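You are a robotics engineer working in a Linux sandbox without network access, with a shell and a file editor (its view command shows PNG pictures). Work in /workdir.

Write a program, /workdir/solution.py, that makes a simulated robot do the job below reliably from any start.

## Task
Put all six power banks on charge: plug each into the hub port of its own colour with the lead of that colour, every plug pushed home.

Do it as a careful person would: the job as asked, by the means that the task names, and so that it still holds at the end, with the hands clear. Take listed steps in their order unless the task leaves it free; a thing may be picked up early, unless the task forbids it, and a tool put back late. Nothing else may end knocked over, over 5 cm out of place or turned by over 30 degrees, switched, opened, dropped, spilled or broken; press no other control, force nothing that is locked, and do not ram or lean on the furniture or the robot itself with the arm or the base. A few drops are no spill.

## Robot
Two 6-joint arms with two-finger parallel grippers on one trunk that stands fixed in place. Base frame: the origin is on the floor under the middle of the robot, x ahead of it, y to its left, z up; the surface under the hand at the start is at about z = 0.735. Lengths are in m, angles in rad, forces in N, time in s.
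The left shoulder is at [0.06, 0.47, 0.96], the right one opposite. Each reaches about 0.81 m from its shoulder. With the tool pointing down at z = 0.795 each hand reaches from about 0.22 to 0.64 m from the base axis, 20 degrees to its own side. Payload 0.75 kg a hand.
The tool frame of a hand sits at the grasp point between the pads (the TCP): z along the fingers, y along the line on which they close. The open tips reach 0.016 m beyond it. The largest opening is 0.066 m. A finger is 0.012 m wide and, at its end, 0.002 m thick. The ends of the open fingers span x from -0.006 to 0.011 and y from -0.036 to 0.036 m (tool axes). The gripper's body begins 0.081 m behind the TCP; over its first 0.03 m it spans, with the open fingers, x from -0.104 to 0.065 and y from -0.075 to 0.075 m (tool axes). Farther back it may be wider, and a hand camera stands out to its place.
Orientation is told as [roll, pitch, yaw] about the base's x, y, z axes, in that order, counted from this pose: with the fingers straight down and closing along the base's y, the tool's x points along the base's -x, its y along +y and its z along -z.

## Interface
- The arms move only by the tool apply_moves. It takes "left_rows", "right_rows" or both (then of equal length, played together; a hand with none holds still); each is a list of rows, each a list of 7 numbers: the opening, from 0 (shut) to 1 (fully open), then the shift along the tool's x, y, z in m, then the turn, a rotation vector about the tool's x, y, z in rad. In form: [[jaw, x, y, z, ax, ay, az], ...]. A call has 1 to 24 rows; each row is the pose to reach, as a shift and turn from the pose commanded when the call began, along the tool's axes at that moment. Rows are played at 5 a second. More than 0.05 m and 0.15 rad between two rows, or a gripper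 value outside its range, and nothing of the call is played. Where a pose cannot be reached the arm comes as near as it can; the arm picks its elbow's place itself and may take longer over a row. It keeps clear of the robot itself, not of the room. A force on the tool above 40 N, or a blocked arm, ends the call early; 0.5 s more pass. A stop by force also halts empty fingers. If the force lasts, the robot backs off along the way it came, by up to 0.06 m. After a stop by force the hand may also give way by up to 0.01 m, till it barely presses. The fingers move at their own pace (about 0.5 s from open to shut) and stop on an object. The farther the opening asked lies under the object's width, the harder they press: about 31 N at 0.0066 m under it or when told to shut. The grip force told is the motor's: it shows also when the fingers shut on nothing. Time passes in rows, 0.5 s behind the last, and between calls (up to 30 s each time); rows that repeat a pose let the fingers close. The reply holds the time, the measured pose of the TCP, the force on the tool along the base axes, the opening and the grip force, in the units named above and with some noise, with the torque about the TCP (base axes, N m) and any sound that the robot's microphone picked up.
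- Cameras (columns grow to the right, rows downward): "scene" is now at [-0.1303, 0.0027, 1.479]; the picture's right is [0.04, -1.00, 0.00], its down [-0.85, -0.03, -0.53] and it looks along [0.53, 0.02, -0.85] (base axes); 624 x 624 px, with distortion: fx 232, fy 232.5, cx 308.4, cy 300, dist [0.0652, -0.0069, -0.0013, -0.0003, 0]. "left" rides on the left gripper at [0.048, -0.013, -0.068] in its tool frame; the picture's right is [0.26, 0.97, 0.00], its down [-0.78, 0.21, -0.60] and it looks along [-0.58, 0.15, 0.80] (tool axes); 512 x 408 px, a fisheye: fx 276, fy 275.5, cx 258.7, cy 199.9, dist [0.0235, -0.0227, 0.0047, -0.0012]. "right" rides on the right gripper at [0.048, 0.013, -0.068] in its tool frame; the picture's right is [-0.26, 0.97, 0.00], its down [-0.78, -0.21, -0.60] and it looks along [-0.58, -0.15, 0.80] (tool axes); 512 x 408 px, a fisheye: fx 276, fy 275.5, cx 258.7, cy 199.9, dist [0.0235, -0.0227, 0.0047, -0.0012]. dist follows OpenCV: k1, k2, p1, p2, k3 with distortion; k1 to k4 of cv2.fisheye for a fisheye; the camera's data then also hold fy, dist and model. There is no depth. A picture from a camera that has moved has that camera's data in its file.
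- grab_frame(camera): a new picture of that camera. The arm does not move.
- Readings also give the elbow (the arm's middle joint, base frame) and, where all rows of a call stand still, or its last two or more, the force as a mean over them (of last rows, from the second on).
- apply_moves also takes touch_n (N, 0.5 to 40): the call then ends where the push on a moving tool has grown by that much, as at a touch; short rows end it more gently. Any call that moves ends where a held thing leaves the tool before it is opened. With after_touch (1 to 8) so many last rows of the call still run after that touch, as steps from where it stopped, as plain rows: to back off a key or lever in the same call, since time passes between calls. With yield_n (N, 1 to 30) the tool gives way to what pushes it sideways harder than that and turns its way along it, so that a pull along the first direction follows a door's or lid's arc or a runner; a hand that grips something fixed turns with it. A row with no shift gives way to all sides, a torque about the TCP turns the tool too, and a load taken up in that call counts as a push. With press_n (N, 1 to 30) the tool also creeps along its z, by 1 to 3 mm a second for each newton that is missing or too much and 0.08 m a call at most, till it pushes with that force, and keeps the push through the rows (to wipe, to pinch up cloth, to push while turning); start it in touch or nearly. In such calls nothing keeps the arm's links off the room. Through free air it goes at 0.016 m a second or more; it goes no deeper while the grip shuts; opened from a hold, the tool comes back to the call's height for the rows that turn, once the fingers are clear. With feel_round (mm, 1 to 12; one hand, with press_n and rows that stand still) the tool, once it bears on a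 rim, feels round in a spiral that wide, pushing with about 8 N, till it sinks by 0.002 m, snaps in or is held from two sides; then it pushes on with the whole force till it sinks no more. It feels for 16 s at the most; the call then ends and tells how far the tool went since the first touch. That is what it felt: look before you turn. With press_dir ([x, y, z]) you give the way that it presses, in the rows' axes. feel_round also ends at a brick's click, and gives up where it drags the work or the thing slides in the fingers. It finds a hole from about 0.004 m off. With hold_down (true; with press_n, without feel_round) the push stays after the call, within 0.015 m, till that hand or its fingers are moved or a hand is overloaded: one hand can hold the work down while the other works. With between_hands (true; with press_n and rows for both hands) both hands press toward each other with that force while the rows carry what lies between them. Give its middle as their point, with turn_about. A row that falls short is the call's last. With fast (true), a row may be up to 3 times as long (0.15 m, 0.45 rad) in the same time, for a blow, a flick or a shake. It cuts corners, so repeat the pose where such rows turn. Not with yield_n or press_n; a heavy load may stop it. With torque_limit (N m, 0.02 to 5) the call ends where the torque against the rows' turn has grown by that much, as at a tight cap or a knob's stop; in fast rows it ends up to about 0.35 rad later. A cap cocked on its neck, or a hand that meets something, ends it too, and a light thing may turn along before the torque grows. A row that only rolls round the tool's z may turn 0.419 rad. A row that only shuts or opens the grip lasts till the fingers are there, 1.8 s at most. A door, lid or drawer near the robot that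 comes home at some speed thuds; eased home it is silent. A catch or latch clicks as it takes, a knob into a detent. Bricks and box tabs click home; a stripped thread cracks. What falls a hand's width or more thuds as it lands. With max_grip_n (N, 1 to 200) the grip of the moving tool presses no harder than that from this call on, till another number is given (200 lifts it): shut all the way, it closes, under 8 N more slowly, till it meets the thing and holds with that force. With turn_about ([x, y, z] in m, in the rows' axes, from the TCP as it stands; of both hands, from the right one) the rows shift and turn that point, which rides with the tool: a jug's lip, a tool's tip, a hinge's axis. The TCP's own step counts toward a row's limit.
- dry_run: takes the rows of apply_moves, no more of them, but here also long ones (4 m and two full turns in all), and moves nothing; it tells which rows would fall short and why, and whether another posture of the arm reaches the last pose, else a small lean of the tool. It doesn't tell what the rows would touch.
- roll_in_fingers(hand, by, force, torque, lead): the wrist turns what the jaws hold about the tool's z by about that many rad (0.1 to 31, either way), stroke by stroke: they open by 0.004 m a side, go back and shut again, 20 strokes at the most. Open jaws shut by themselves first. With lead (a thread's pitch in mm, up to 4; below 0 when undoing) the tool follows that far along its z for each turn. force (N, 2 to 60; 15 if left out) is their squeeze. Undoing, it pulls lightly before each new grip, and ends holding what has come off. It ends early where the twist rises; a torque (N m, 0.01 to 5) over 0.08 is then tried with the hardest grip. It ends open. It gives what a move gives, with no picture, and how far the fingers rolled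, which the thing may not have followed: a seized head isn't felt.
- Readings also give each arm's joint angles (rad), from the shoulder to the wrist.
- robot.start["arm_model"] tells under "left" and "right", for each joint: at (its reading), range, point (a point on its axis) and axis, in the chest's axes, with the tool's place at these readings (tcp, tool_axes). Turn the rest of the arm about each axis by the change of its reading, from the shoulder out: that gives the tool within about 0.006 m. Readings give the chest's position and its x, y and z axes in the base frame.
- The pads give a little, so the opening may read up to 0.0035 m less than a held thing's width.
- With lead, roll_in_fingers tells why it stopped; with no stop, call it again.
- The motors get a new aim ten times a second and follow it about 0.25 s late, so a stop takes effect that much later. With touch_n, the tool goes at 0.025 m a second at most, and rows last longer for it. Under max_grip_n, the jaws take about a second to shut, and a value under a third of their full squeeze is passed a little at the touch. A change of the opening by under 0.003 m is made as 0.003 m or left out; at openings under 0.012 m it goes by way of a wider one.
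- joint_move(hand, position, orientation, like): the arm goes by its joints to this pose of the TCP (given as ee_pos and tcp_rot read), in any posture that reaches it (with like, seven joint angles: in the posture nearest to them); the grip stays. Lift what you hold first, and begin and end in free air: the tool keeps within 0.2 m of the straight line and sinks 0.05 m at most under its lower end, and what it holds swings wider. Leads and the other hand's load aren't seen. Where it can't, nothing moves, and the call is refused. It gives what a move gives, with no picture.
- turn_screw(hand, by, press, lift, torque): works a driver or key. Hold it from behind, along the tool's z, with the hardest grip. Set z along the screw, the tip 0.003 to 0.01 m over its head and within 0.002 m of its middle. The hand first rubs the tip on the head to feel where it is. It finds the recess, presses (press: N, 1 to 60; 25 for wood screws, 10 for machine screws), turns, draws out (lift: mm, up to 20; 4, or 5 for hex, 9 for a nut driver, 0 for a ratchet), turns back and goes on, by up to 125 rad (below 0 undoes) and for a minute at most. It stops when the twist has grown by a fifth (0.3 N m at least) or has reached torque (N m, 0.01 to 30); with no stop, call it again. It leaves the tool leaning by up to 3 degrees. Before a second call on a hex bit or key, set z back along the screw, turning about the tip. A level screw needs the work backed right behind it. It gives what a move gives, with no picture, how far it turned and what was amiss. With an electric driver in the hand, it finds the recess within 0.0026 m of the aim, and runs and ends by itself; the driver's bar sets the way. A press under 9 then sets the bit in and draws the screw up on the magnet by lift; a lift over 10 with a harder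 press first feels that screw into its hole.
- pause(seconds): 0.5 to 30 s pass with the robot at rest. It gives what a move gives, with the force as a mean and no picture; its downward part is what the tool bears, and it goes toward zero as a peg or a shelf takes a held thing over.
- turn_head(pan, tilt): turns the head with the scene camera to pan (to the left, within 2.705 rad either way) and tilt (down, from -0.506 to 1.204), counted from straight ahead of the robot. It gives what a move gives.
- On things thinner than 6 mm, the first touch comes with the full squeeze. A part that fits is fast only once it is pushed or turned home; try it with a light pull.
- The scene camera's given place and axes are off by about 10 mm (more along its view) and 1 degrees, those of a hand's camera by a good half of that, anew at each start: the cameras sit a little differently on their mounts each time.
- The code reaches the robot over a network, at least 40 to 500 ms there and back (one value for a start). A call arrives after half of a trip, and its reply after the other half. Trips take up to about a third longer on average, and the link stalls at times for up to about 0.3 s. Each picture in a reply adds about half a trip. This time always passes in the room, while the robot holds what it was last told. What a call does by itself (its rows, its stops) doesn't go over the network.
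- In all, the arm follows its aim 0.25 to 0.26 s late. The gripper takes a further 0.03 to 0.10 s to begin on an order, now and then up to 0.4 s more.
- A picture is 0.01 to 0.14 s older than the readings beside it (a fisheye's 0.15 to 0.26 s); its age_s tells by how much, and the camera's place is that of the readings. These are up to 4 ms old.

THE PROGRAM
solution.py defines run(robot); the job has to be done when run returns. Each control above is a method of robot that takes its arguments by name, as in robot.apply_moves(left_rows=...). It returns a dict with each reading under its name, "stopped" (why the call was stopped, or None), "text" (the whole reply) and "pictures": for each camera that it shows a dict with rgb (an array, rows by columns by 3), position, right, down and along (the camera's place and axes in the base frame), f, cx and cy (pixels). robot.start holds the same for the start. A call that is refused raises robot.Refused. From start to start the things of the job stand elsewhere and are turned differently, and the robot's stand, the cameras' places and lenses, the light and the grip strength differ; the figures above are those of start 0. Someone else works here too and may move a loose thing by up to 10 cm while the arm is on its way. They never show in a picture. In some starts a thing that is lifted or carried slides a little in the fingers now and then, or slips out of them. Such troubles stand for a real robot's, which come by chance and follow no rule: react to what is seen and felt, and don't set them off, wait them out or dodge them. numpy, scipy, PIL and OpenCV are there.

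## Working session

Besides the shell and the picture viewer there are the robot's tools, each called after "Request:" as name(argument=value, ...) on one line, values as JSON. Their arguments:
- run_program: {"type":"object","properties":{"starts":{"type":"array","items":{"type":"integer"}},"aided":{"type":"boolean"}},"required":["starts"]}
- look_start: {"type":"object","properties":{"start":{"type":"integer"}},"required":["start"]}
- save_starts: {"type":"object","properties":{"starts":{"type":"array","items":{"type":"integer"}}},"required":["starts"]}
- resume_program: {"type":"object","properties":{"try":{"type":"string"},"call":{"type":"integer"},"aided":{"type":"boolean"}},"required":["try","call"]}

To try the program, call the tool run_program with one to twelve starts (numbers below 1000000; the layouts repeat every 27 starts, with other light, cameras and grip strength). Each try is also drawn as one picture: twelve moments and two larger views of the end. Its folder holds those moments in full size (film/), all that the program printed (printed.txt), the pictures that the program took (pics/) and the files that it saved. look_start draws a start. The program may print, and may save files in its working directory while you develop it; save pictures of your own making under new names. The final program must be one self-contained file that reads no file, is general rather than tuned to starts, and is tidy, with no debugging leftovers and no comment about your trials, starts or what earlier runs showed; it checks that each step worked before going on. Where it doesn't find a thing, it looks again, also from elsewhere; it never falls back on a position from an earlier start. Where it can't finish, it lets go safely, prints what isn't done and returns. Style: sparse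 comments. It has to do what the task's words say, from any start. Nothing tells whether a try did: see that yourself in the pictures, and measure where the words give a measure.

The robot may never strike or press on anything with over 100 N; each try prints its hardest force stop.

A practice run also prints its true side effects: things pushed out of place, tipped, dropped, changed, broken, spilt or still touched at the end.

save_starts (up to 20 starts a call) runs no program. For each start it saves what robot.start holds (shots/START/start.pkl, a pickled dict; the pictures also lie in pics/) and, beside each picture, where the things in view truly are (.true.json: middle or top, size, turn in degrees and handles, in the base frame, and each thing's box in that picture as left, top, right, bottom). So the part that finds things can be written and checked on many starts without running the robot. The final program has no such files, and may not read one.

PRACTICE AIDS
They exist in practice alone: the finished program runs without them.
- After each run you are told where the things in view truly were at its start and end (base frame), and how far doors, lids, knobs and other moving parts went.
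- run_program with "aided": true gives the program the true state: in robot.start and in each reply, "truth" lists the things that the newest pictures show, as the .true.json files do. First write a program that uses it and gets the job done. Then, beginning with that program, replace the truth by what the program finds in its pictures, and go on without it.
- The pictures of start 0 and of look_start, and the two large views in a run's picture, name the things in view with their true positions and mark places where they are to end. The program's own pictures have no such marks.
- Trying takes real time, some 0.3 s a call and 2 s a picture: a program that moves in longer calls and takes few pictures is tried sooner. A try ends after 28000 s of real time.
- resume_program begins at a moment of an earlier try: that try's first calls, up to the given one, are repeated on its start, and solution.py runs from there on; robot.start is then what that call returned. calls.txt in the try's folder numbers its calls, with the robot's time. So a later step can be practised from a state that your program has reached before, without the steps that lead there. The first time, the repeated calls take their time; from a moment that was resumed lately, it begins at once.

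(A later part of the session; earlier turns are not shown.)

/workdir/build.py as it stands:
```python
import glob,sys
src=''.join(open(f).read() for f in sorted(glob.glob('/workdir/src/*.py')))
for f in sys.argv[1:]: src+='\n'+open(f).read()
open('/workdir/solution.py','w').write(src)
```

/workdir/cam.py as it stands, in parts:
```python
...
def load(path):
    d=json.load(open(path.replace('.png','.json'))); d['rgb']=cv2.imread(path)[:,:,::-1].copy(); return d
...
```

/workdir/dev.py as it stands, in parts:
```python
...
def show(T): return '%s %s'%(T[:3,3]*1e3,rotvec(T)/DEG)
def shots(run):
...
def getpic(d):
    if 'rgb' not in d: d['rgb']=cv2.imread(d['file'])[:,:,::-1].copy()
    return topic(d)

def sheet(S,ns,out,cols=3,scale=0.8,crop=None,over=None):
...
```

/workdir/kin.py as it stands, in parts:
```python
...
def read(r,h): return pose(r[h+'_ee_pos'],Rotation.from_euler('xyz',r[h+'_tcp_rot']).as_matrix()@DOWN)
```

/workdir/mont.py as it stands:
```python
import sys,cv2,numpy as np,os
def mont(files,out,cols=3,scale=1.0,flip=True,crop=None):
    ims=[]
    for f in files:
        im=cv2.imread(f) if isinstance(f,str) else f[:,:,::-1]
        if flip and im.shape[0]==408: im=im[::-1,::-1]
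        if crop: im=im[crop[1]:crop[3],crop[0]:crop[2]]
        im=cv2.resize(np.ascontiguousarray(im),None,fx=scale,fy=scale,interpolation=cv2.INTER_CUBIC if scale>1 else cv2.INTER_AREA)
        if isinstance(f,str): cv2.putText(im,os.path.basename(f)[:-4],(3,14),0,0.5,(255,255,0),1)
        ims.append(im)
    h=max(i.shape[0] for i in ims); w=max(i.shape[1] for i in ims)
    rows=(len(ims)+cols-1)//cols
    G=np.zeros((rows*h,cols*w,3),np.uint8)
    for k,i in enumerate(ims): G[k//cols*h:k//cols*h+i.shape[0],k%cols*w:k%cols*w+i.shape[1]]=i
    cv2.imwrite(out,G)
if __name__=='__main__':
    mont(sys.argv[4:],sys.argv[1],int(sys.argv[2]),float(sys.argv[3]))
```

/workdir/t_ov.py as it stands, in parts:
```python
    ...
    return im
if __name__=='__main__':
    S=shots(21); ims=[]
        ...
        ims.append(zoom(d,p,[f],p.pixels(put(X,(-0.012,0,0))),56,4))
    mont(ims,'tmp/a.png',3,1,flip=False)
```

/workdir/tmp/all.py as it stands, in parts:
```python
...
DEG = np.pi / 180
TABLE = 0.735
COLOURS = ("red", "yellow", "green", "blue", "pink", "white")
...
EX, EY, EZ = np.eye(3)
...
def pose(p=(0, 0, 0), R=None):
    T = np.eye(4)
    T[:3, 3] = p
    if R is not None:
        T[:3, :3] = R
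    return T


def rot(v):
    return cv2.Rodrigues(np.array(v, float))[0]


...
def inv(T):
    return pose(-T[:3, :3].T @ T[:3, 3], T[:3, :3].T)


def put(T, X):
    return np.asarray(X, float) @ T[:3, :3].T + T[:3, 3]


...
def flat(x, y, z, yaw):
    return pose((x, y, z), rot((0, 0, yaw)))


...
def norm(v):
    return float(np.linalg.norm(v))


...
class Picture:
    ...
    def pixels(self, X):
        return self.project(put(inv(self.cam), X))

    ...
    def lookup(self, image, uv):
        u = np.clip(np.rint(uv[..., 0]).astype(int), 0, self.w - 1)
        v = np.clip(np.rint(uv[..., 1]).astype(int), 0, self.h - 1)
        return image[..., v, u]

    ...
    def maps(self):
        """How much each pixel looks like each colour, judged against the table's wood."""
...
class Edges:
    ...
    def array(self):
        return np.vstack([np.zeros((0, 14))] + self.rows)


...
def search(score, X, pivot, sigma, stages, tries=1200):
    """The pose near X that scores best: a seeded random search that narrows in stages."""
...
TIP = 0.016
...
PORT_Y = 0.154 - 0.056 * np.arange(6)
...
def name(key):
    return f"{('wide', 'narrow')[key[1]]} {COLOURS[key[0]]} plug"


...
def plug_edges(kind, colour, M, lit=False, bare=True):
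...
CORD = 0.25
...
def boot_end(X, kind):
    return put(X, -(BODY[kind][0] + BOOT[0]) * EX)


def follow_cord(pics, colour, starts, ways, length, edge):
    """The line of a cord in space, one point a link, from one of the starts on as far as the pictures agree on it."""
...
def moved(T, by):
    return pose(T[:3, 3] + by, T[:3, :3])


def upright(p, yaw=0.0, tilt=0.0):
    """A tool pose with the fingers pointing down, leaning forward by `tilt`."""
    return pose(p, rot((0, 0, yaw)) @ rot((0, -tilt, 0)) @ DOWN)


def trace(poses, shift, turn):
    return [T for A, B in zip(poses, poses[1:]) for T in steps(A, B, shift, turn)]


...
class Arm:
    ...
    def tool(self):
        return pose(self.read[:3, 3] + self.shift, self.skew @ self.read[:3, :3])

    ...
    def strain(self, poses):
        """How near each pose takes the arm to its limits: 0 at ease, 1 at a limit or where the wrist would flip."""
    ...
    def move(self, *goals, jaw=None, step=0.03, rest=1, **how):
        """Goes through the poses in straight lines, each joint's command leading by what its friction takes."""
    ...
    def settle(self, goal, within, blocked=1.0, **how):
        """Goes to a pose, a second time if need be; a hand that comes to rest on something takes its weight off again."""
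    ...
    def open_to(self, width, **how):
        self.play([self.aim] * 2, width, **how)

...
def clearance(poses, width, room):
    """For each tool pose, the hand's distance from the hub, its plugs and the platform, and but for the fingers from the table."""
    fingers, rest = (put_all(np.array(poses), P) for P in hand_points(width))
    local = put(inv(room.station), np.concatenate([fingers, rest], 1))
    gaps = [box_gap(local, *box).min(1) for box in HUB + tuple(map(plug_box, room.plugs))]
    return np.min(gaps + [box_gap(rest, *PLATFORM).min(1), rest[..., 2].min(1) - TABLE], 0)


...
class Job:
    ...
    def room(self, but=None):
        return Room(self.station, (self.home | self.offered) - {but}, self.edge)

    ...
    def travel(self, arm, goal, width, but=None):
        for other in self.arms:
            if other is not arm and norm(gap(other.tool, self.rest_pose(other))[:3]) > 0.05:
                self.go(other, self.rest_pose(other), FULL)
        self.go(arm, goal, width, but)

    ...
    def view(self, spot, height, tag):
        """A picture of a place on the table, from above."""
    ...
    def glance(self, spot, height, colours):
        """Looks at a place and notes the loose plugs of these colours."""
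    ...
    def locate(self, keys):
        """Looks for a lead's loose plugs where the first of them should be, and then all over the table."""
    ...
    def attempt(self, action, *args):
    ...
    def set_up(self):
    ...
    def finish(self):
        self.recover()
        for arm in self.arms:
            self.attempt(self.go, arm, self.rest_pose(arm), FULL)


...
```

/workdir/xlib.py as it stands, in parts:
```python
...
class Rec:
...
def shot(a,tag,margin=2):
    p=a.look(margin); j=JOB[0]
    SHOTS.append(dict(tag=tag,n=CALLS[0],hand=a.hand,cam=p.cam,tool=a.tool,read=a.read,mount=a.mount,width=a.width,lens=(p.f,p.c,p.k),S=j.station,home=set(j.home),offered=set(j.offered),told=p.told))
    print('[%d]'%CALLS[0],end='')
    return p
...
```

```bash
cd /workdir; grep -v "^\[[0-9]*\]  al\|push\|saw" runs/027_start17/printed.txt | cut -c1-200 | sed -n '1,6p;/\[134\]/,/\[165\]/p' | head -40; python3 - <<'E'
from dev import *
P=pickle.load(open('runs/027_start17/plays.pkl','rb'))
for p in P:
    if 134<=p['n']<=165 and p['hand']=='right': print(p['n'],'read',p['read'][:3,3]*1e3,'aim-read',(p['aim']-p['read'])[:3,3]*1e3,'lag',p['lag']*1e3,'F',p['force'])
E
```

```text
mount left [ 47.6 -16.3 -71.1] [-31.5 -23.9  72.6] 0.99
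mount right [ 42.3   7.9 -62. ] [-25.3 -33.  101.2] 0.98
[17]station left 1.00 255 [389.1  -2.2 735.4] [0.4 0.4 2.8] [-0.  -0.1  0.   0.   0.   0. ]
[20]station right 0.98 189 [380.7  11.8 744.8] [ 2.5 -0.4  4.7] [ 0.   0.   0.   0.   0.2 -0.2]
S [387.5   1.1 735. ] [0. 0. 2.] edge 0.219 [(array([-0.3,  4.7, -1.7]), array([-0.4, -0.4, -0.8])), (array([ 0.3, -4.7, -3. ]), array([-2.5,  0.4, -2.7]))]
PLAN narrow yellow plug cost 0.40 left 0.45 False dock from [  8.3 234.8   4. ] [ 0.   0.  18.1]
135 read [ 329.5 -267.3  821.4] aim-read [-22.251 -24.699 -28.369] lag [   2.291  -53.226  -35.298 -171.735  -15.194  174.671] F [0.1 0.9 3.4]
137 read [ 333.3 -266.6  775.1] aim-read [-21.222 -25.993 -25.845] lag [   7.194  -54.93   -30.53  -149.57     9.169  150.993] F [-3.2 -4.4  3.8]
140 read [ 327.6 -258.   810.3] aim-read [-19.874 -23.438 -22.272] lag [   3.658  -30.595  -34.202 -198.521    9.828  200.452] F [ 5.9  5.5 -6.3]
141 read [ 330.5 -253.6  911.6] aim-read [ -6.776 -10.515 -21.506] lag [  10.229  -49.067    8.31  -136.297  -45.906  140.021] F [ 2.  -0.8 -6.4]
142 read [ 330.6 -278.8  880.1] aim-read [-14.45  -17.874 -27.006] lag [  4.744 -73.371 -12.916  39.283 -49.142 -40.112] F [1.2 0.1 4.8]
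144 read [ 324.7 -274.8  805. ] aim-read [-24.601 -25.086 -26.476] lag [   0.898  -50.28   -34.659 -201.54   -12.329  203.125] F [1.6 1.1 3.4]
146 read [ 328.3 -270.7  771.2] aim-read [-21.228 -23.895 -25.361] lag [   2.424  -57.985  -25.443 -149.295    7.784  151.128] F [-2.9 -4.5  5.1]
148 read [ 317.8 -280.3  764.3] aim-read [-26.066 -28.447 -25.081] lag [   0.675  -57.004  -35.107 -178.156   10.861  178.925] F [1.5 0.4 3.8]
149 read [ 309.2 -274.4  790.8] aim-read [-22.022 -22.978 -18.554] lag [  -1.989  -25.696  -31.286 -237.461   12.41   235.303] F [ 4.8  5.1 -6.5]
150 read [ 312.3 -269.2  909.3] aim-read [ -8.164 -10.063 -19.   ] lag [   6.98   -47.96     9.706 -106.972  -56.094  113.269] F [ 2.1  0.4 -5.2]
151 read [ 335.9 -273.1  885.2] aim-read [-11.095 -16.194 -25.966] lag [  4.851 -74.872  -2.597  40.778 -52.061 -33.295] F [-7.  -4.8 -0.2]
153 read [ 322.9 -314.3  800.6] aim-read [-26.39  -26.287 -22.416] lag [   3.366  -38.892  -37.718 -314.705  -16.372  325.181] F [1.4 0.6 1.2]
155 read [ 330.6 -309.7  766.9] aim-read [-22.933 -26.725 -21.258] lag [  13.296  -45.405  -33.577 -167.234   14.833  180.825] F [-3.8 -3.3  5.3]
157 read [ 320.9 -318.9  762.5] aim-read [-25.557 -30.165 -17.604] lag [  16.68   -30.28   -46.116 -178.014   17.659  190.341] F [ 3.9  4.7 -3.1]
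158 read [ 311.9 -313.4  788.6] aim-read [-24.441 -24.57  -15.691] lag [   2.116  -12.512  -38.77  -270.48    27.745  275.357] F [ 4.4  4.9 -7.2]
159 read [ 313.5 -306.3  906.8] aim-read [ -7.222 -12.985 -14.122] lag [  11.159  -35.051   17.298 -110.078  -90.395  126.641] F [ 1.1  1.3 -6.4]
160 read [ 335.7 -317.7  883.8] aim-read [-10.624 -15.039 -20.723] lag [ -0.463 -70.382   7.988  64.076 -63.444 -57.084] F [-8.2 -2.7 -0.3]
162 read [ 322.  -314.   802.2] aim-read [-24.978 -27.159 -21.779] lag [   8.05   -36.798  -41.009 -268.026  -19.588  281.949] F [0.7 0.  2.3]
164 read [ 334.7 -307.1  773. ] aim-read [-22.719 -27.123 -23.199] lag [  10.669  -51.999  -34.979 -163.765    4.543  171.667] F [-4.8 -3.   5.1]
```

```bash
cd /workdir; grep -h -B7 "SHORT" runs/027_start17/printed.txt | head -9 | cut -c1-420; grep -h -B5 "SHORT" runs/027_start14/printed.txt | head -14 | cut -c1-220;  grep -h "SHORT" runs/027_start*/printed.txt | sed -E 's/[0-9]+/N/g; s/left|right/H/g' | sort | uniq -c | cut -c1-420
```

```text
   push 1.5 [ 3.   0.4 -0.4] F [-5.3  7.4  3.5]
   push 4.0 [ 3.9  0.6 -0.7] F [-8.   7.8  2.3]
   push 7.0 [ 5.   0.6 -0.6] F [-11.5   9.9   2.7]
   push 9.5 [ 6.3  0.8 -0.8] F [-12.8   8.4   2.1]
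   push 9.5 [ 6.6  0.8 -0.9] F [-15.8  11.9   3.8]
   push 12.0 [ 7.2  0.9 -0.8] F [-15.6   5.5   4.4]
   push 14.0 [ 7.8  1.  -0.8] F [-20.   12.    3.6]
   SHORT ['heard: snap', 'stops so far: 1, the hardest at 43 N', 'stopped in row 4 (right hand): the force on the tool passed its limit at 43 N (the readings are from after the stop); the commanded pose is now the measured one']
--
   push 7.0 [ 4.   0.9 -0.5] F [-9.5  1.6  3.8]
   push 9.5 [ 5.3  0.9 -0.4] F [-10.1   0.9   2.4]
   push 9.5 [ 5.4  1.  -0.5] F [-16.8   7.6   3.2]
   push 12.0 [ 5.9  1.2 -0.2] F [-21.4  11.3   0.7]
   push 14.0 [ 6.2  1.1 -0.2] F [-24.   12.    1.6]
   SHORT ['heard: snap', 'stops so far: 1, the hardest at 43 N', 'stopped in row 4 (right hand): the force on the tool passed its limit at 43 N (the readings are from after the stop); the commanded pose is now the measur
--
   push 9.5 [3.4 0.6 0.3] F [-11.9  -5.    3. ] stops so far: 1, the hardest at 43 N
   push 9.5 [3.6 0.6 0.3] F [-12.3  -4.7   2.1] stops so far: 1, the hardest at 43 N
   push 12.0 [4.  0.7 0.2] F [-14.8  -6.7   3.5] stops so far: 1, the hardest at 43 N
   push 14.0 [4.4 0.8 0.2] F [-16.9  -5.8   4.3] stops so far: 1, the hardest at 43 N
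   push 16.0 [4.8 0.6 0.2] F [-18.2  -4.9   2.9] stops so far: 1, the hardest at 43 N
   SHORT ['heard: snap', 'stops so far: 2, the hardest at 43 N', 'stopped in row 3 (left hand): the force on the tool passed its limit at 40 N (the readings are from after the stop); the commanded pose is now the measure
--
      1    SHORT ['heard: pop', "stopped in row N (H hand): the force on the tool changed by as much as was asked; the commanded pose now lies on the row's line, as far along as the tool got"]
      3    SHORT ['heard: snap', 'stops so far: N, the hardest at N N', 'stopped in row N (H hand): the force on the tool passed its limit at N N (the readings are from after the stop); the commanded pose is now the measured one']
      1    SHORT ['heard: thud', 'stops so far: N, the hardest at N N', 'stopped in row N (H hand): the held thing H the tool; the commanded pose is now the measured one']
      2    SHORT ['stopped in row N (H hand): the held thing H the tool; the commanded pose is now the measured one']
      2    SHORT ['stops so far: N, the hardest at N N', "stopped in row N (H hand): the force on the tool changed by as much as was asked; the commanded pose now lies on the row's line, as far along as the tool got"]
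     11    SHORT ['stops so far: N, the hardest at N N', 'stopped in row N (H hand): the force on the tool passed its limit at N N (the readings are from after the stop); the commanded pose is now the measured one']
```

```bash
cd /workdir; cat t_ov.py; cat > t_near.py <<'E'
from dev import *
import re
from t_ov import zoom
def cases(runs):
    for f in runs:
        S=shots(f); L=open('runs/'+f+'/printed.txt').read().split('\n'); key=None
        for l in L:
            m=re.search(r'(PLAN|AGAIN) (\w+) (\w+) plug',l)
            if m: key=(COLOURS.index(m[3]),int(m[2]=='narrow'))
            m=re.search(r'\[(\d+)\] (mid|near|open) (\S+) (\d+) \[(.*?)\] \[(.*?)\]',l)
            if m:
                X=pose(np.array(m[5].split(),float)/1e3,rot(np.array(m[6].split(),float)*DEG))
                if m[2]=='mid': mid=(int(m[1]),X)
                if m[2]=='near': yield f,S,key,mid,int(m[1]),float(m[3]),X
if __name__=='__main__':
    ims=[]
    for f,S,key,(n0,X0),n,sh,X in cases(['027_start%d'%k for k in (11,12,14,16,18,19)]):
        if sh<0.45:
            for k in (n0,n):
                p=getpic(S[k]); im=S[k]['rgb'].copy()
                for q in p.pixels(put(X0,plug_edges(key[1],key[0],inv(p.cam)@X0)[:,:3])): cv2.circle(im,tuple(np.rint(q).astype(int)),1,(0,255,255),-1)
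                c=np.rint(p.pixels(put(X0,-0.012*EX))).astype(int); M=np.array([[1,0,100-c[0]],[0,1,100-c[1]]],float)
                im=np.ascontiguousarray(cv2.warpAffine(im,M,(200,200))[::-1,::-1]); cv2.putText(im,'%s %d'%(f[9:],k),(3,14),0,0.5,(255,255,0),1); ims.append(im)
            print(f,n,name(key),sh)
    mont(ims,'tmp/a.png',8,1,flip=False)
E
python3 t_near.py
```

```text
from dev import *
def zoom(d,p,fits,c,half=70,k=4,extra=()):
    c=np.rint(c).astype(int); x0,y0=c[0]-half,c[1]-half
    M=np.array([[k,0,-k*x0],[0,k,-k*y0]],float)
    im=cv2.warpAffine(d['rgb'],M,(2*half*k,2*half*k),flags=cv2.INTER_CUBIC)
    im=np.clip(255*(im/255.)**0.75,0,255).astype(np.uint8)
    hid=cv2.warpAffine(p.hidden.astype(np.uint8),M,(2*half*k,2*half*k),flags=cv2.INTER_NEAREST)
    cv2.drawContours(im,cv2.findContours(hid,cv2.RETR_LIST,cv2.CHAIN_APPROX_NONE)[0],-1,(0,120,255),1)
    for f in fits:
        uv=p.pixels(put(f.pose,f.used[:,:3]))
        for q,g in zip(uv,f.good): cv2.circle(im,tuple(np.rint((q-(x0,y0))*k).astype(int)),2,(0,255,0) if g else (255,0,0),-1)
    for P in extra:
        for q in p.pixels(P): cv2.circle(im,tuple(np.rint((q-(x0,y0))*k).astype(int)),2,(255,255,0),-1)
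    im=np.ascontiguousarray(im[::-1,::-1]); cv2.putText(im,'%d %s'%(d['n'],d['tag']),(3,14),0,0.5,(0,255,255),1)
    return im
if __name__=='__main__':
    S=shots(21); ims=[]
    for n,key,h in ((151,(5,0),([-16.6,0,26.3],-152.7)),(164,(5,0),([-16.6,0,26.3],-152.7)),(205,(5,1),([-15.3,0,24],-153.5)),(212,(5,1),([-15.3,0,22],-155.5)),(232,(5,1),([-15.8,0,21.5],-154.7)),(317,(5,1),([-15.3,0,28.2],-142.3))):
        d=S[n]; p=getpic(d); p.hidden=finger_shadow(p,d['mount'],d['width'],1)
        hold=pose(np.array(h[0])*1e-3,rot((0,h[1]*DEG,0))); X=d['tool']@hold
        f=fit_plug(p,*key,X,(0.0012, 0.0002, 0.001, 0.005, 0.04, 0.005), reaches=(5, 3, 2, 1.5))
        print(n,f.count,f.share,show(inv(d['tool'])@f.pose),f.spread[:6]*1e3,d['width'])
        ims.append(zoom(d,p,[f],p.pixels(put(X,(-0.012,0,0))),56,4))
    mont(ims,'tmp/a.png',3,1,flip=False)
027_start11 314 wide pink plug 0.17
027_start12 616 narrow blue plug 0.0
027_start12 631 narrow blue plug 0.2
027_start12 666 narrow blue plug 0.42
027_start14 368 narrow red plug 0.12
027_start16 586 wide pink plug 0.14
027_start16 594 wide pink plug 0.15
027_start18 1000 wide pink plug 0.11
027_start19 342 wide pink plug 0.18
027_start19 350 wide pink plug 0.19
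```

View /workdir/tmp/a.png

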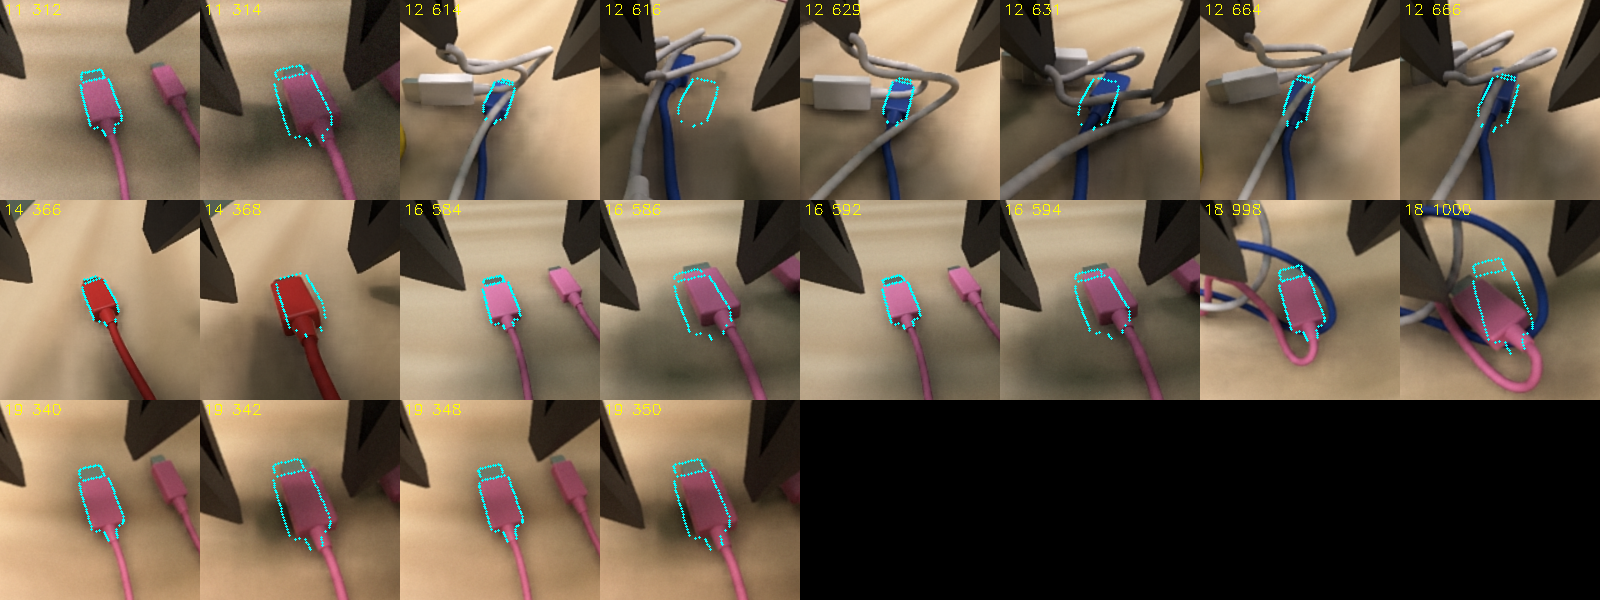

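```bash
cd /workdir; grep -v "^\[[0-9]*\]  al\|push\|saw" runs/027_start12/printed.txt | cut -c1-250 | sed -n '/\[477\]/,/\[572\]/p' | grep -v "^\[[0-9]*\]  \(entry\|down\)" | head -34; python3 - <<'E'
from dev import *
S=shots('027_start12')
print([(n,S[n]['tag']) for n in S if 470<n<580 and not S[n]['tag'].startswith('al')])
P=pickle.load(open('runs/027_start12/plays.pkl','rb'))
St=S[535]['S']
for p in P:
    if 556<=p['n']<=570: print(p['n'],p['hand'],'read',show(inv(St)@p['read']),'F',p['force'])
E
```

```text
[(473, 'seat'), (477, 'glance'), (479, 'mid'), (481, 'near'), (486, 'open'), (498, 'glance'), (500, 'mid'), (502, 'near'), (507, 'open'), (510, 'entry'), (512, 'down'), (531, 'seat'), (535, 'glance'), (538, 'mid'), (540, 'near'), (545, 'open'), (552, 'seat'), (555, 'glance'), (558, 'mid'), (560, 'near'), (565, 'open'), (574, 'seat'), (577, 'glance'), (579, 'cord')]
556 right read [ -98.606 -582.072  310.9  ] [  -0.05  -179.694   -2.696] F [-7.69  0.73 -5.22]
557 left read [ -98.545 -128.731   59.2  ] [ 84.458 127.046 -24.423] F [ 1.6 -2.1  4. ]
559 left read [ -90.602 -148.383   30.3  ] [ 82.134 127.913 -23.321] F [-6.9 10.4  4.3]
561 left read [ -91.25  -146.903   26.3  ] [ 82.276 127.872 -23.037] F [ 1.8 -2.   3.9]
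562 left read [ -90.683 -145.884   28.7  ] [ 81.632 128.01  -22.709] F [  8.9 -12.5  -7.3]
563 left read [ -89.435 -147.344   19.5  ] [ 81.824 127.95  -22.88 ] F [-8.6 13.3  8.6]
564 left read [ -88.6   -148.418   19.2  ] [ 81.421 127.662 -23.281] F [ 2.  -2.9 10.1]
566 left read [ -90.463 -149.579   19.3  ] [ 81.726 127.516 -23.207] F [-0.17  0.01  6.06]
567 left read [-87.618 -70.945  92.6  ] [ 21.882 146.497  -7.727] F [ 0.4 -1.7 -2.1]
568 left read [-89.063 -69.591  25.6  ] [ 22.002 147.134  -7.02 ] F [-4.9  8.9  5.4]
569 left read [-89.579 -69.108  25.3  ] [ 22.265 147.317  -6.845] F [-1.33  2.56  0.  ]
570 left read [-107.819  -65.099   55.5  ] [ 22.701 146.996  -7.364] F [  5.7 -10.   -7.6]
```

```bash
cd /workdir; python3 - <<'E'
from dev import *
S=shots('027_start12')
sheet(S,[535,538,545,555,558,565,574,577],'tmp/a.png',4,0.78)
E
grep -v "^\[[0-9]*\]  al\|push\|saw" runs/027_start12/printed.txt | cut -c1-330 | awk '/HOME wide blue/{f=1} f' | head -22
```

```text
HOME wide blue plug 531
PLAN narrow blue plug cost 0.21 left 0.55 False dock from [ -85.8 -173.3    4. ] [  0.    0.  -63.1]
[538] mid 0.79 41 [ 390.7 -100.8  735. ] [  1.9   1.7 -65.4]
[540] near 0.70 32 [ 390.9 -103.   738. ] [  1.4   0.1 -66.9] 0.7
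 down [2.3 0.7 2.8] [-4.1  5.   7.6]
[545] open 0.09 4 [-12.7  -2.6  26.9] [   0.1 -147.6   -0.1] width 0.0122 30.6
missed the narrow blue plug; trying again
[552]  seat s 163 0.96 p 47 1.00 [0.2 0.3 0. ] [ 0.  -0.   0.1]
PLAN narrow blue plug cost 0.17 left 0.55 False dock from [ -80.8 -173.6    4. ] [  0.   0. -68.]
[558] mid 0.81 42 [394.2 -99.6 740. ] [  2.5   0.9 -67.8]
[560] near 0.63 29 [ 394.7 -100.5  739.5] [  2.1   0.1 -67.8] 0.82
 down [2.4 0.8 1. ] [ 2.  -2.9 10.1]
[565] open 0.73 32 [-16.3  -1.6  26.8] [   1.6 -147.4    0.1] width 0.011 31.5
   SHORT ['stops so far: 1, the hardest at 103 N', 'stopped in row 22 (left hand): the force on the tool passed its limit at 103 N (the readings are from after the stop); the commanded pose is now the measured one']
the left hand was stopped; trying again
[574]  seat s 164 0.96 p 41 0.85 [0.3 0.4 0.1] [-0.1 -0.5  0. ]
[579][581][583][585]  cord from mate 47 [[-0.027, -0.016, 0.027], [-0.051, -0.013, 0.023], [-0.074, -0.011, 0.014], [-0.096, -0.008, 0.003], [-0.119, -0.015, 0.002], [-0.141, -0.026, 0.004], [-0.155, -0.046, 0.006], [-0.148, -0.069, 0.005], [-0.126, -0.081, 0.004], [-0.102, -0.083, 0.002]]
TUG narrow blue plug left 5 [-106.5  -82.6   13.3] [  8.1 162.6  -1.2] by [-67.6  18.1  16. ]
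[587]the blue cord is not where it was; trying again
[591]  seat s 161 0.92 p 40 0.82 [0.3 0.2 0.1] [-0.1 -0.3  0.2]
[595][597][599][601]  cord  36 [[-0.038, -0.095, 0.003], [-0.061, -0.086, 0.002], [-0.085, -0.079, 0.002], [-0.109, -0.072, 0.002], [-0.133, -0.066, 0.002], [-0.148, -0.048, 0.002], [-0.147, -0.024, 0.002], [-0.127, -0.01, 0.002]]
TUG narrow blue plug left 3 [-55.9 -87.4  13.3] [ 31.5 160.   -4.8] by [-96.6  25.9  16. ]
```

View /workdir/tmp/a.png

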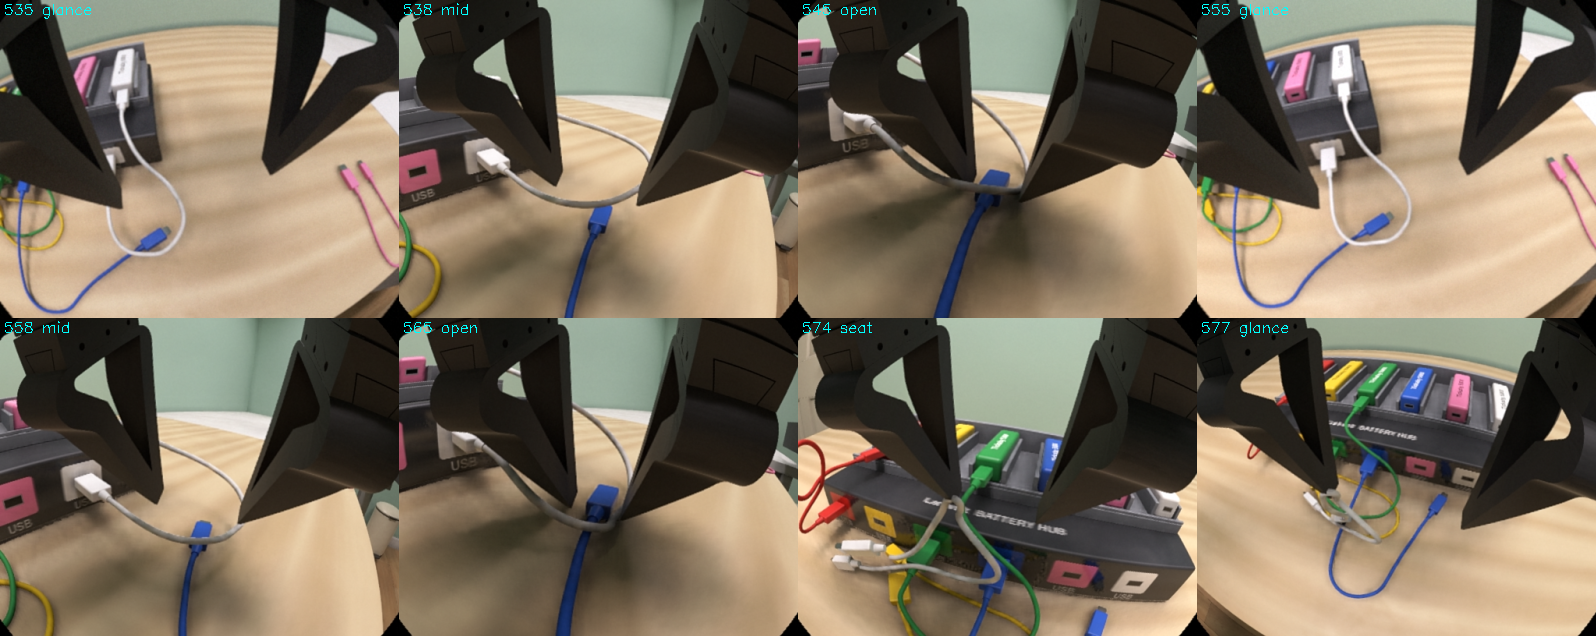

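```bash
cd /workdir; cat > x_hair.py <<'E'
def scene(job): job.robot.grab_frame(camera='scene')
def ferry(job,colour,yoff,yaw):
    self=job
    keys=[(colour,0),(colour,1)]; self.locate(keys)
    A,B=(self.seen[k].pose for k in keys)
    spot=put(A,-0.09*EX)[:2]
    pics=[self.view(spot+shift,0.17,'cord') for shift in ((-0.04,0.03),(-0.07,-0.03))]
    line=follow_cord(pics,colour,[boot_end(A,0)],[-A[:3,0]],CORD,self.edge)
    print('line',len(line),norm(line[-1]-boot_end(B,1)),(line[::5]*1e3).round())
    mid=(boot_end(A,0)+boot_end(B,1))/2
    i=np.linalg.norm(line-mid,axis=1).argmax(); ahead=(mid-line[i])*(1,1,0); ahead/=norm(ahead)
    print('bend',i,line[i]*1e3,ahead)
    tips=np.r_[line[i,:2],max(line[i,2]-0.01,TABLE-0.002)]
    F=flat(*tips,np.arctan2(ahead[1],ahead[0]))
    S=self.station
    goal=S@flat(-0.045,PORT_Y[colour]+yoff,0,yaw)@pose((-0.16,0,0.004))
    best=None
    for arm in self.arms:
        for turn in (np.pi/2,-np.pi/2):
            for lean in (0,0.3,-0.3):
              for tilt in (0,0.3,-0.3):
                H=pose(R=rot((0,lean,0)))@upright((0,0,0),turn,tilt)@pose(-TIP*EZ)
                way=[F@H,moved(F@H,0.22*EZ),moved(goal@H,0.22*EZ),goal@H]
                c=arm.strain(trace([way[0]]+way,0.03,0.1)).max()+0.3*abs(lean)+0.2*abs(tilt)+(clearance([way[0],way[-1]],0.02,self.room()).min()<0.006)*5
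                if best is None or c<best[0]: best=(c,arm,H,turn,lean,tilt)
    c,arm,H,*rest=best; print('plan',c,arm.hand,rest)
    if c>1.2: return
    G=F@H
    self.travel(arm,moved(G,0.03*EZ),0.03)
    pic=shot(arm,'hover'); shifts=np.arange(-0.02,0.0201,0.001)
    grid=np.array([(a,b,0) for a in shifts for b in shifts])
    shown=pic.lookup(cv2.GaussianBlur(pic.maps[colour],(0,0),3),pic.pixels(line[max(i-8,0):i+9]+grid[:,None])).mean(1)
    k=(shown-3*np.linalg.norm(grid,axis=1)).argmax(); print('shift',grid[k]*1e3,shown[k])
    G=moved(G,grid[k])
    arm.settle(moved(G,0.015*EZ),0.002,0.008,jaw=0.02); arm.settle(G,0.005,step=0.005); arm.open_to(0)
    print('width',arm.width); shot(arm,'gripped')
    arm.move(moved(G,0.1*EZ+0.03*ahead),moved(G,0.22*EZ+0.06*ahead),step=0.015); shot(arm,'lifted'); scene(job)
    over=goal@pose((0.13,0,0.22))@H
    arm.move(over,step=0.02,rest=3); shot(arm,'over'); scene(job)
    arm.move(goal@pose((0.11,0,0.15))@H,step=0.01); scene(job)
    arm.move(goal@pose((0.04,0,0.08))@H,goal@pose((0.0,0,0.03))@H,goal@H,step=0.01); scene(job)
    arm.open_to(0.014); arm.move(arm.tool@pose(-0.035*EZ),step=0.012)
    spot=put(goal,0.14*EX)[:2]; self.fresh-=set(keys); self.glance(spot-(0.05,0),0.17,{colour})
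    for k in keys:
        if k in self.fresh: print('LAID',name(k),show(inv(goal)@self.seen[k].pose))
def run(robot):
    job=JOB[0]=Job(Rec(robot))
    try:
        job.set_up()
        for colour,yoff,yaw in ((3,-0.02,0),(2,0.06,-0.0),(4,-0.05,0.3)):
            job.attempt(ferry,job,colour,yoff,yaw)
        job.finish()
    except Exception: traceback.print_exc(file=__import__('sys').stdout)
    finally:
        pickle.dump(SHOTS,open('shots.pkl','wb')); print(' '*2300)
E
python3 build.py xlib.py x_hair.py
```

```text
(no output)
```

Request:
run_program(starts=[8,26])

```text
start 8: the program ran to its end; ended at 207 s after 128 calls; force stops 0; side effects: none; picture: runs/028_start8/film.png
truly, at the start (base frame, m): short red lead middle [0.506, 0.41, 0.737]; wide red plug middle [0.59, 0.427, 0.739], turned -92.0 degrees; narrow red plug middle [0.589, 0.387, 0.739], turned -92.0 degrees; short yellow lead middle [0.301, 0.288, 0.737]; wide yellow plug middle [0.386, 0.28, 0.739], turned -109.0 degrees; narrow yellow plug middle [0.374, 0.242, 0.739], turned -109.0 degrees; short green lead middle [0.36, 0.484, 0.737]; wide green plug middle [0.442, 0.51, 0.739], turned -86.0 degrees; narrow green plug middle [0.445, 0.47, 0.739], turned -86.0 degrees; short blue lead middle [0.418, -0.318, 0.737]; wide blue plug middle [0.487, -0.268, 0.739], turned -68.0 degrees; narrow blue plug middle [0.503, -0.304, 0.739], turned -68.0 degrees; short pink lead middle [0.441, -0.422, 0.737]; wide pink plug middle [0.512, -0.374, 0.739], turned -70.0 degrees; narrow pink plug middle [0.526, -0.412, 0.739], turned -70.0 degrees; short white lead middle [0.388, -0.208, 0.737]
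truly, at the end (base frame, m): short red lead middle [0.506, 0.41, 0.737]; wide red plug middle [0.59, 0.427, 0.739], turned -92.0 degrees; narrow red plug middle [0.589, 0.387, 0.739], turned -92.0 degrees; short yellow lead middle [0.301, 0.288, 0.737]; wide yellow plug middle [0.386, 0.28, 0.739], turned -109.0 degrees; narrow yellow plug middle [0.374, 0.242, 0.739], turned -109.0 degrees; short green lead middle [0.322, 0.138, 0.739]; wide green plug middle [0.408, 0.158, 0.739], turned -95.0 degrees; narrow green plug middle [0.402, 0.11, 0.739], turned -87.0 degrees; short blue lead middle [0.424, -0.309, 0.737]; wide blue plug middle [0.503, -0.26, 0.739], turned -69.0 degrees; narrow blue plug middle [0.503, -0.304, 0.739], turned -68.0 degrees; short pink lead middle [0.338, -0.125, 0.737]; wide pink plug middle [0.398, -0.065, 0.739], turned -68.0 degrees; narrow pink plug middle [0.43, -0.118, 0.739], turned -71.0 degrees; short white lead middle [0.388, -0.208, 0.737]
saw wide pink plug 0.97 [412.3 -66.6] 20
   saw narrow pink plug 0.97 [ 442.9 -119.3] 20
LAID wide pink plug [135.5  25.8   0. ] [0.  0.  0.5]
LAID narrow pink plug [146.7 -34.1   0. ] [0.  0.  0.5]

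start 26: the program ran to its end; ended at 195 s after 128 calls; force stops 0; side effects: none; picture: runs/028_start26/film.png
truly, at the start (base frame, m): short red lead middle [0.507, 0.416, 0.737]; wide red plug middle [0.591, 0.402, 0.739], turned -113.0 degrees; narrow red plug middle [0.576, 0.365, 0.739], turned -113.0 degrees; short yellow lead middle [0.337, 0.256, 0.737]; wide yellow plug middle [0.419, 0.279, 0.739], turned -88.0 degrees; narrow yellow plug middle [0.422, 0.239, 0.739], turned -88.0 degrees; short green lead middle [0.43, 0.313, 0.737]; wide green plug middle [0.512, 0.332, 0.739], turned -87.0 degrees; narrow green plug middle [0.515, 0.292, 0.739], turned -87.0 degrees; short blue lead middle [0.519, -0.311, 0.737]; wide blue plug middle [0.604, -0.302, 0.739], turned -98.0 degrees; narrow blue plug middle [0.599, -0.342, 0.739], turned -98.0 degrees; short pink lead middle [0.445, -0.415, 0.737]; wide pink plug middle [0.527, -0.388, 0.739], turned -86.0 degrees; narrow pink plug middle [0.53, -0.428, 0.739], turned -86.0 degrees; short white lead middle [0.302, -0.263, 0.737]
truly, at the end (base frame, m): short red lead middle [0.507, 0.416, 0.737]; wide red plug middle [0.591, 0.402, 0.739], turned -113.0 degrees; narrow red plug middle [0.576, 0.365, 0.739], turned -113.0 degrees; short yellow lead middle [0.337, 0.255, 0.737]; wide yellow plug middle [0.42, 0.276, 0.739], turned -87.0 degrees; narrow yellow plug middle [0.422, 0.239, 0.739], turned -88.0 degrees; short green lead middle [0.312, 0.144, 0.737]; wide green plug middle [0.399, 0.159, 0.739], turned -97.0 degrees; narrow green plug middle [0.387, 0.097, 0.739], turned -95.0 degrees; short blue lead middle [0.519, -0.31, 0.737]; wide blue plug middle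 [0.603, -0.302, 0.739], turned -98.0 degrees; narrow blue plug middle [0.599, -0.342, 0.739], turned -98.0 degrees; short pink lead middle [0.273, -0.091, 0.738]; wide pink plug middle [0.344, -0.048, 0.739], turned -79.0 degrees; narrow pink plug middle [0.362, -0.092, 0.739], turned -77.0 degrees; short white lead middle [0.302, -0.263, 0.737]
 narrow pink plug 0.47 [ 270.7 -141.9] -25
   saw narrow pink plug 0.59 [314.5 -59.9] 15
LAID wide pink plug [146.5  41.9   0. ] [0.  0.  2.8]
LAID narrow pink plug [158.4  -2.6   0. ] [0.  0.  7.8]
```

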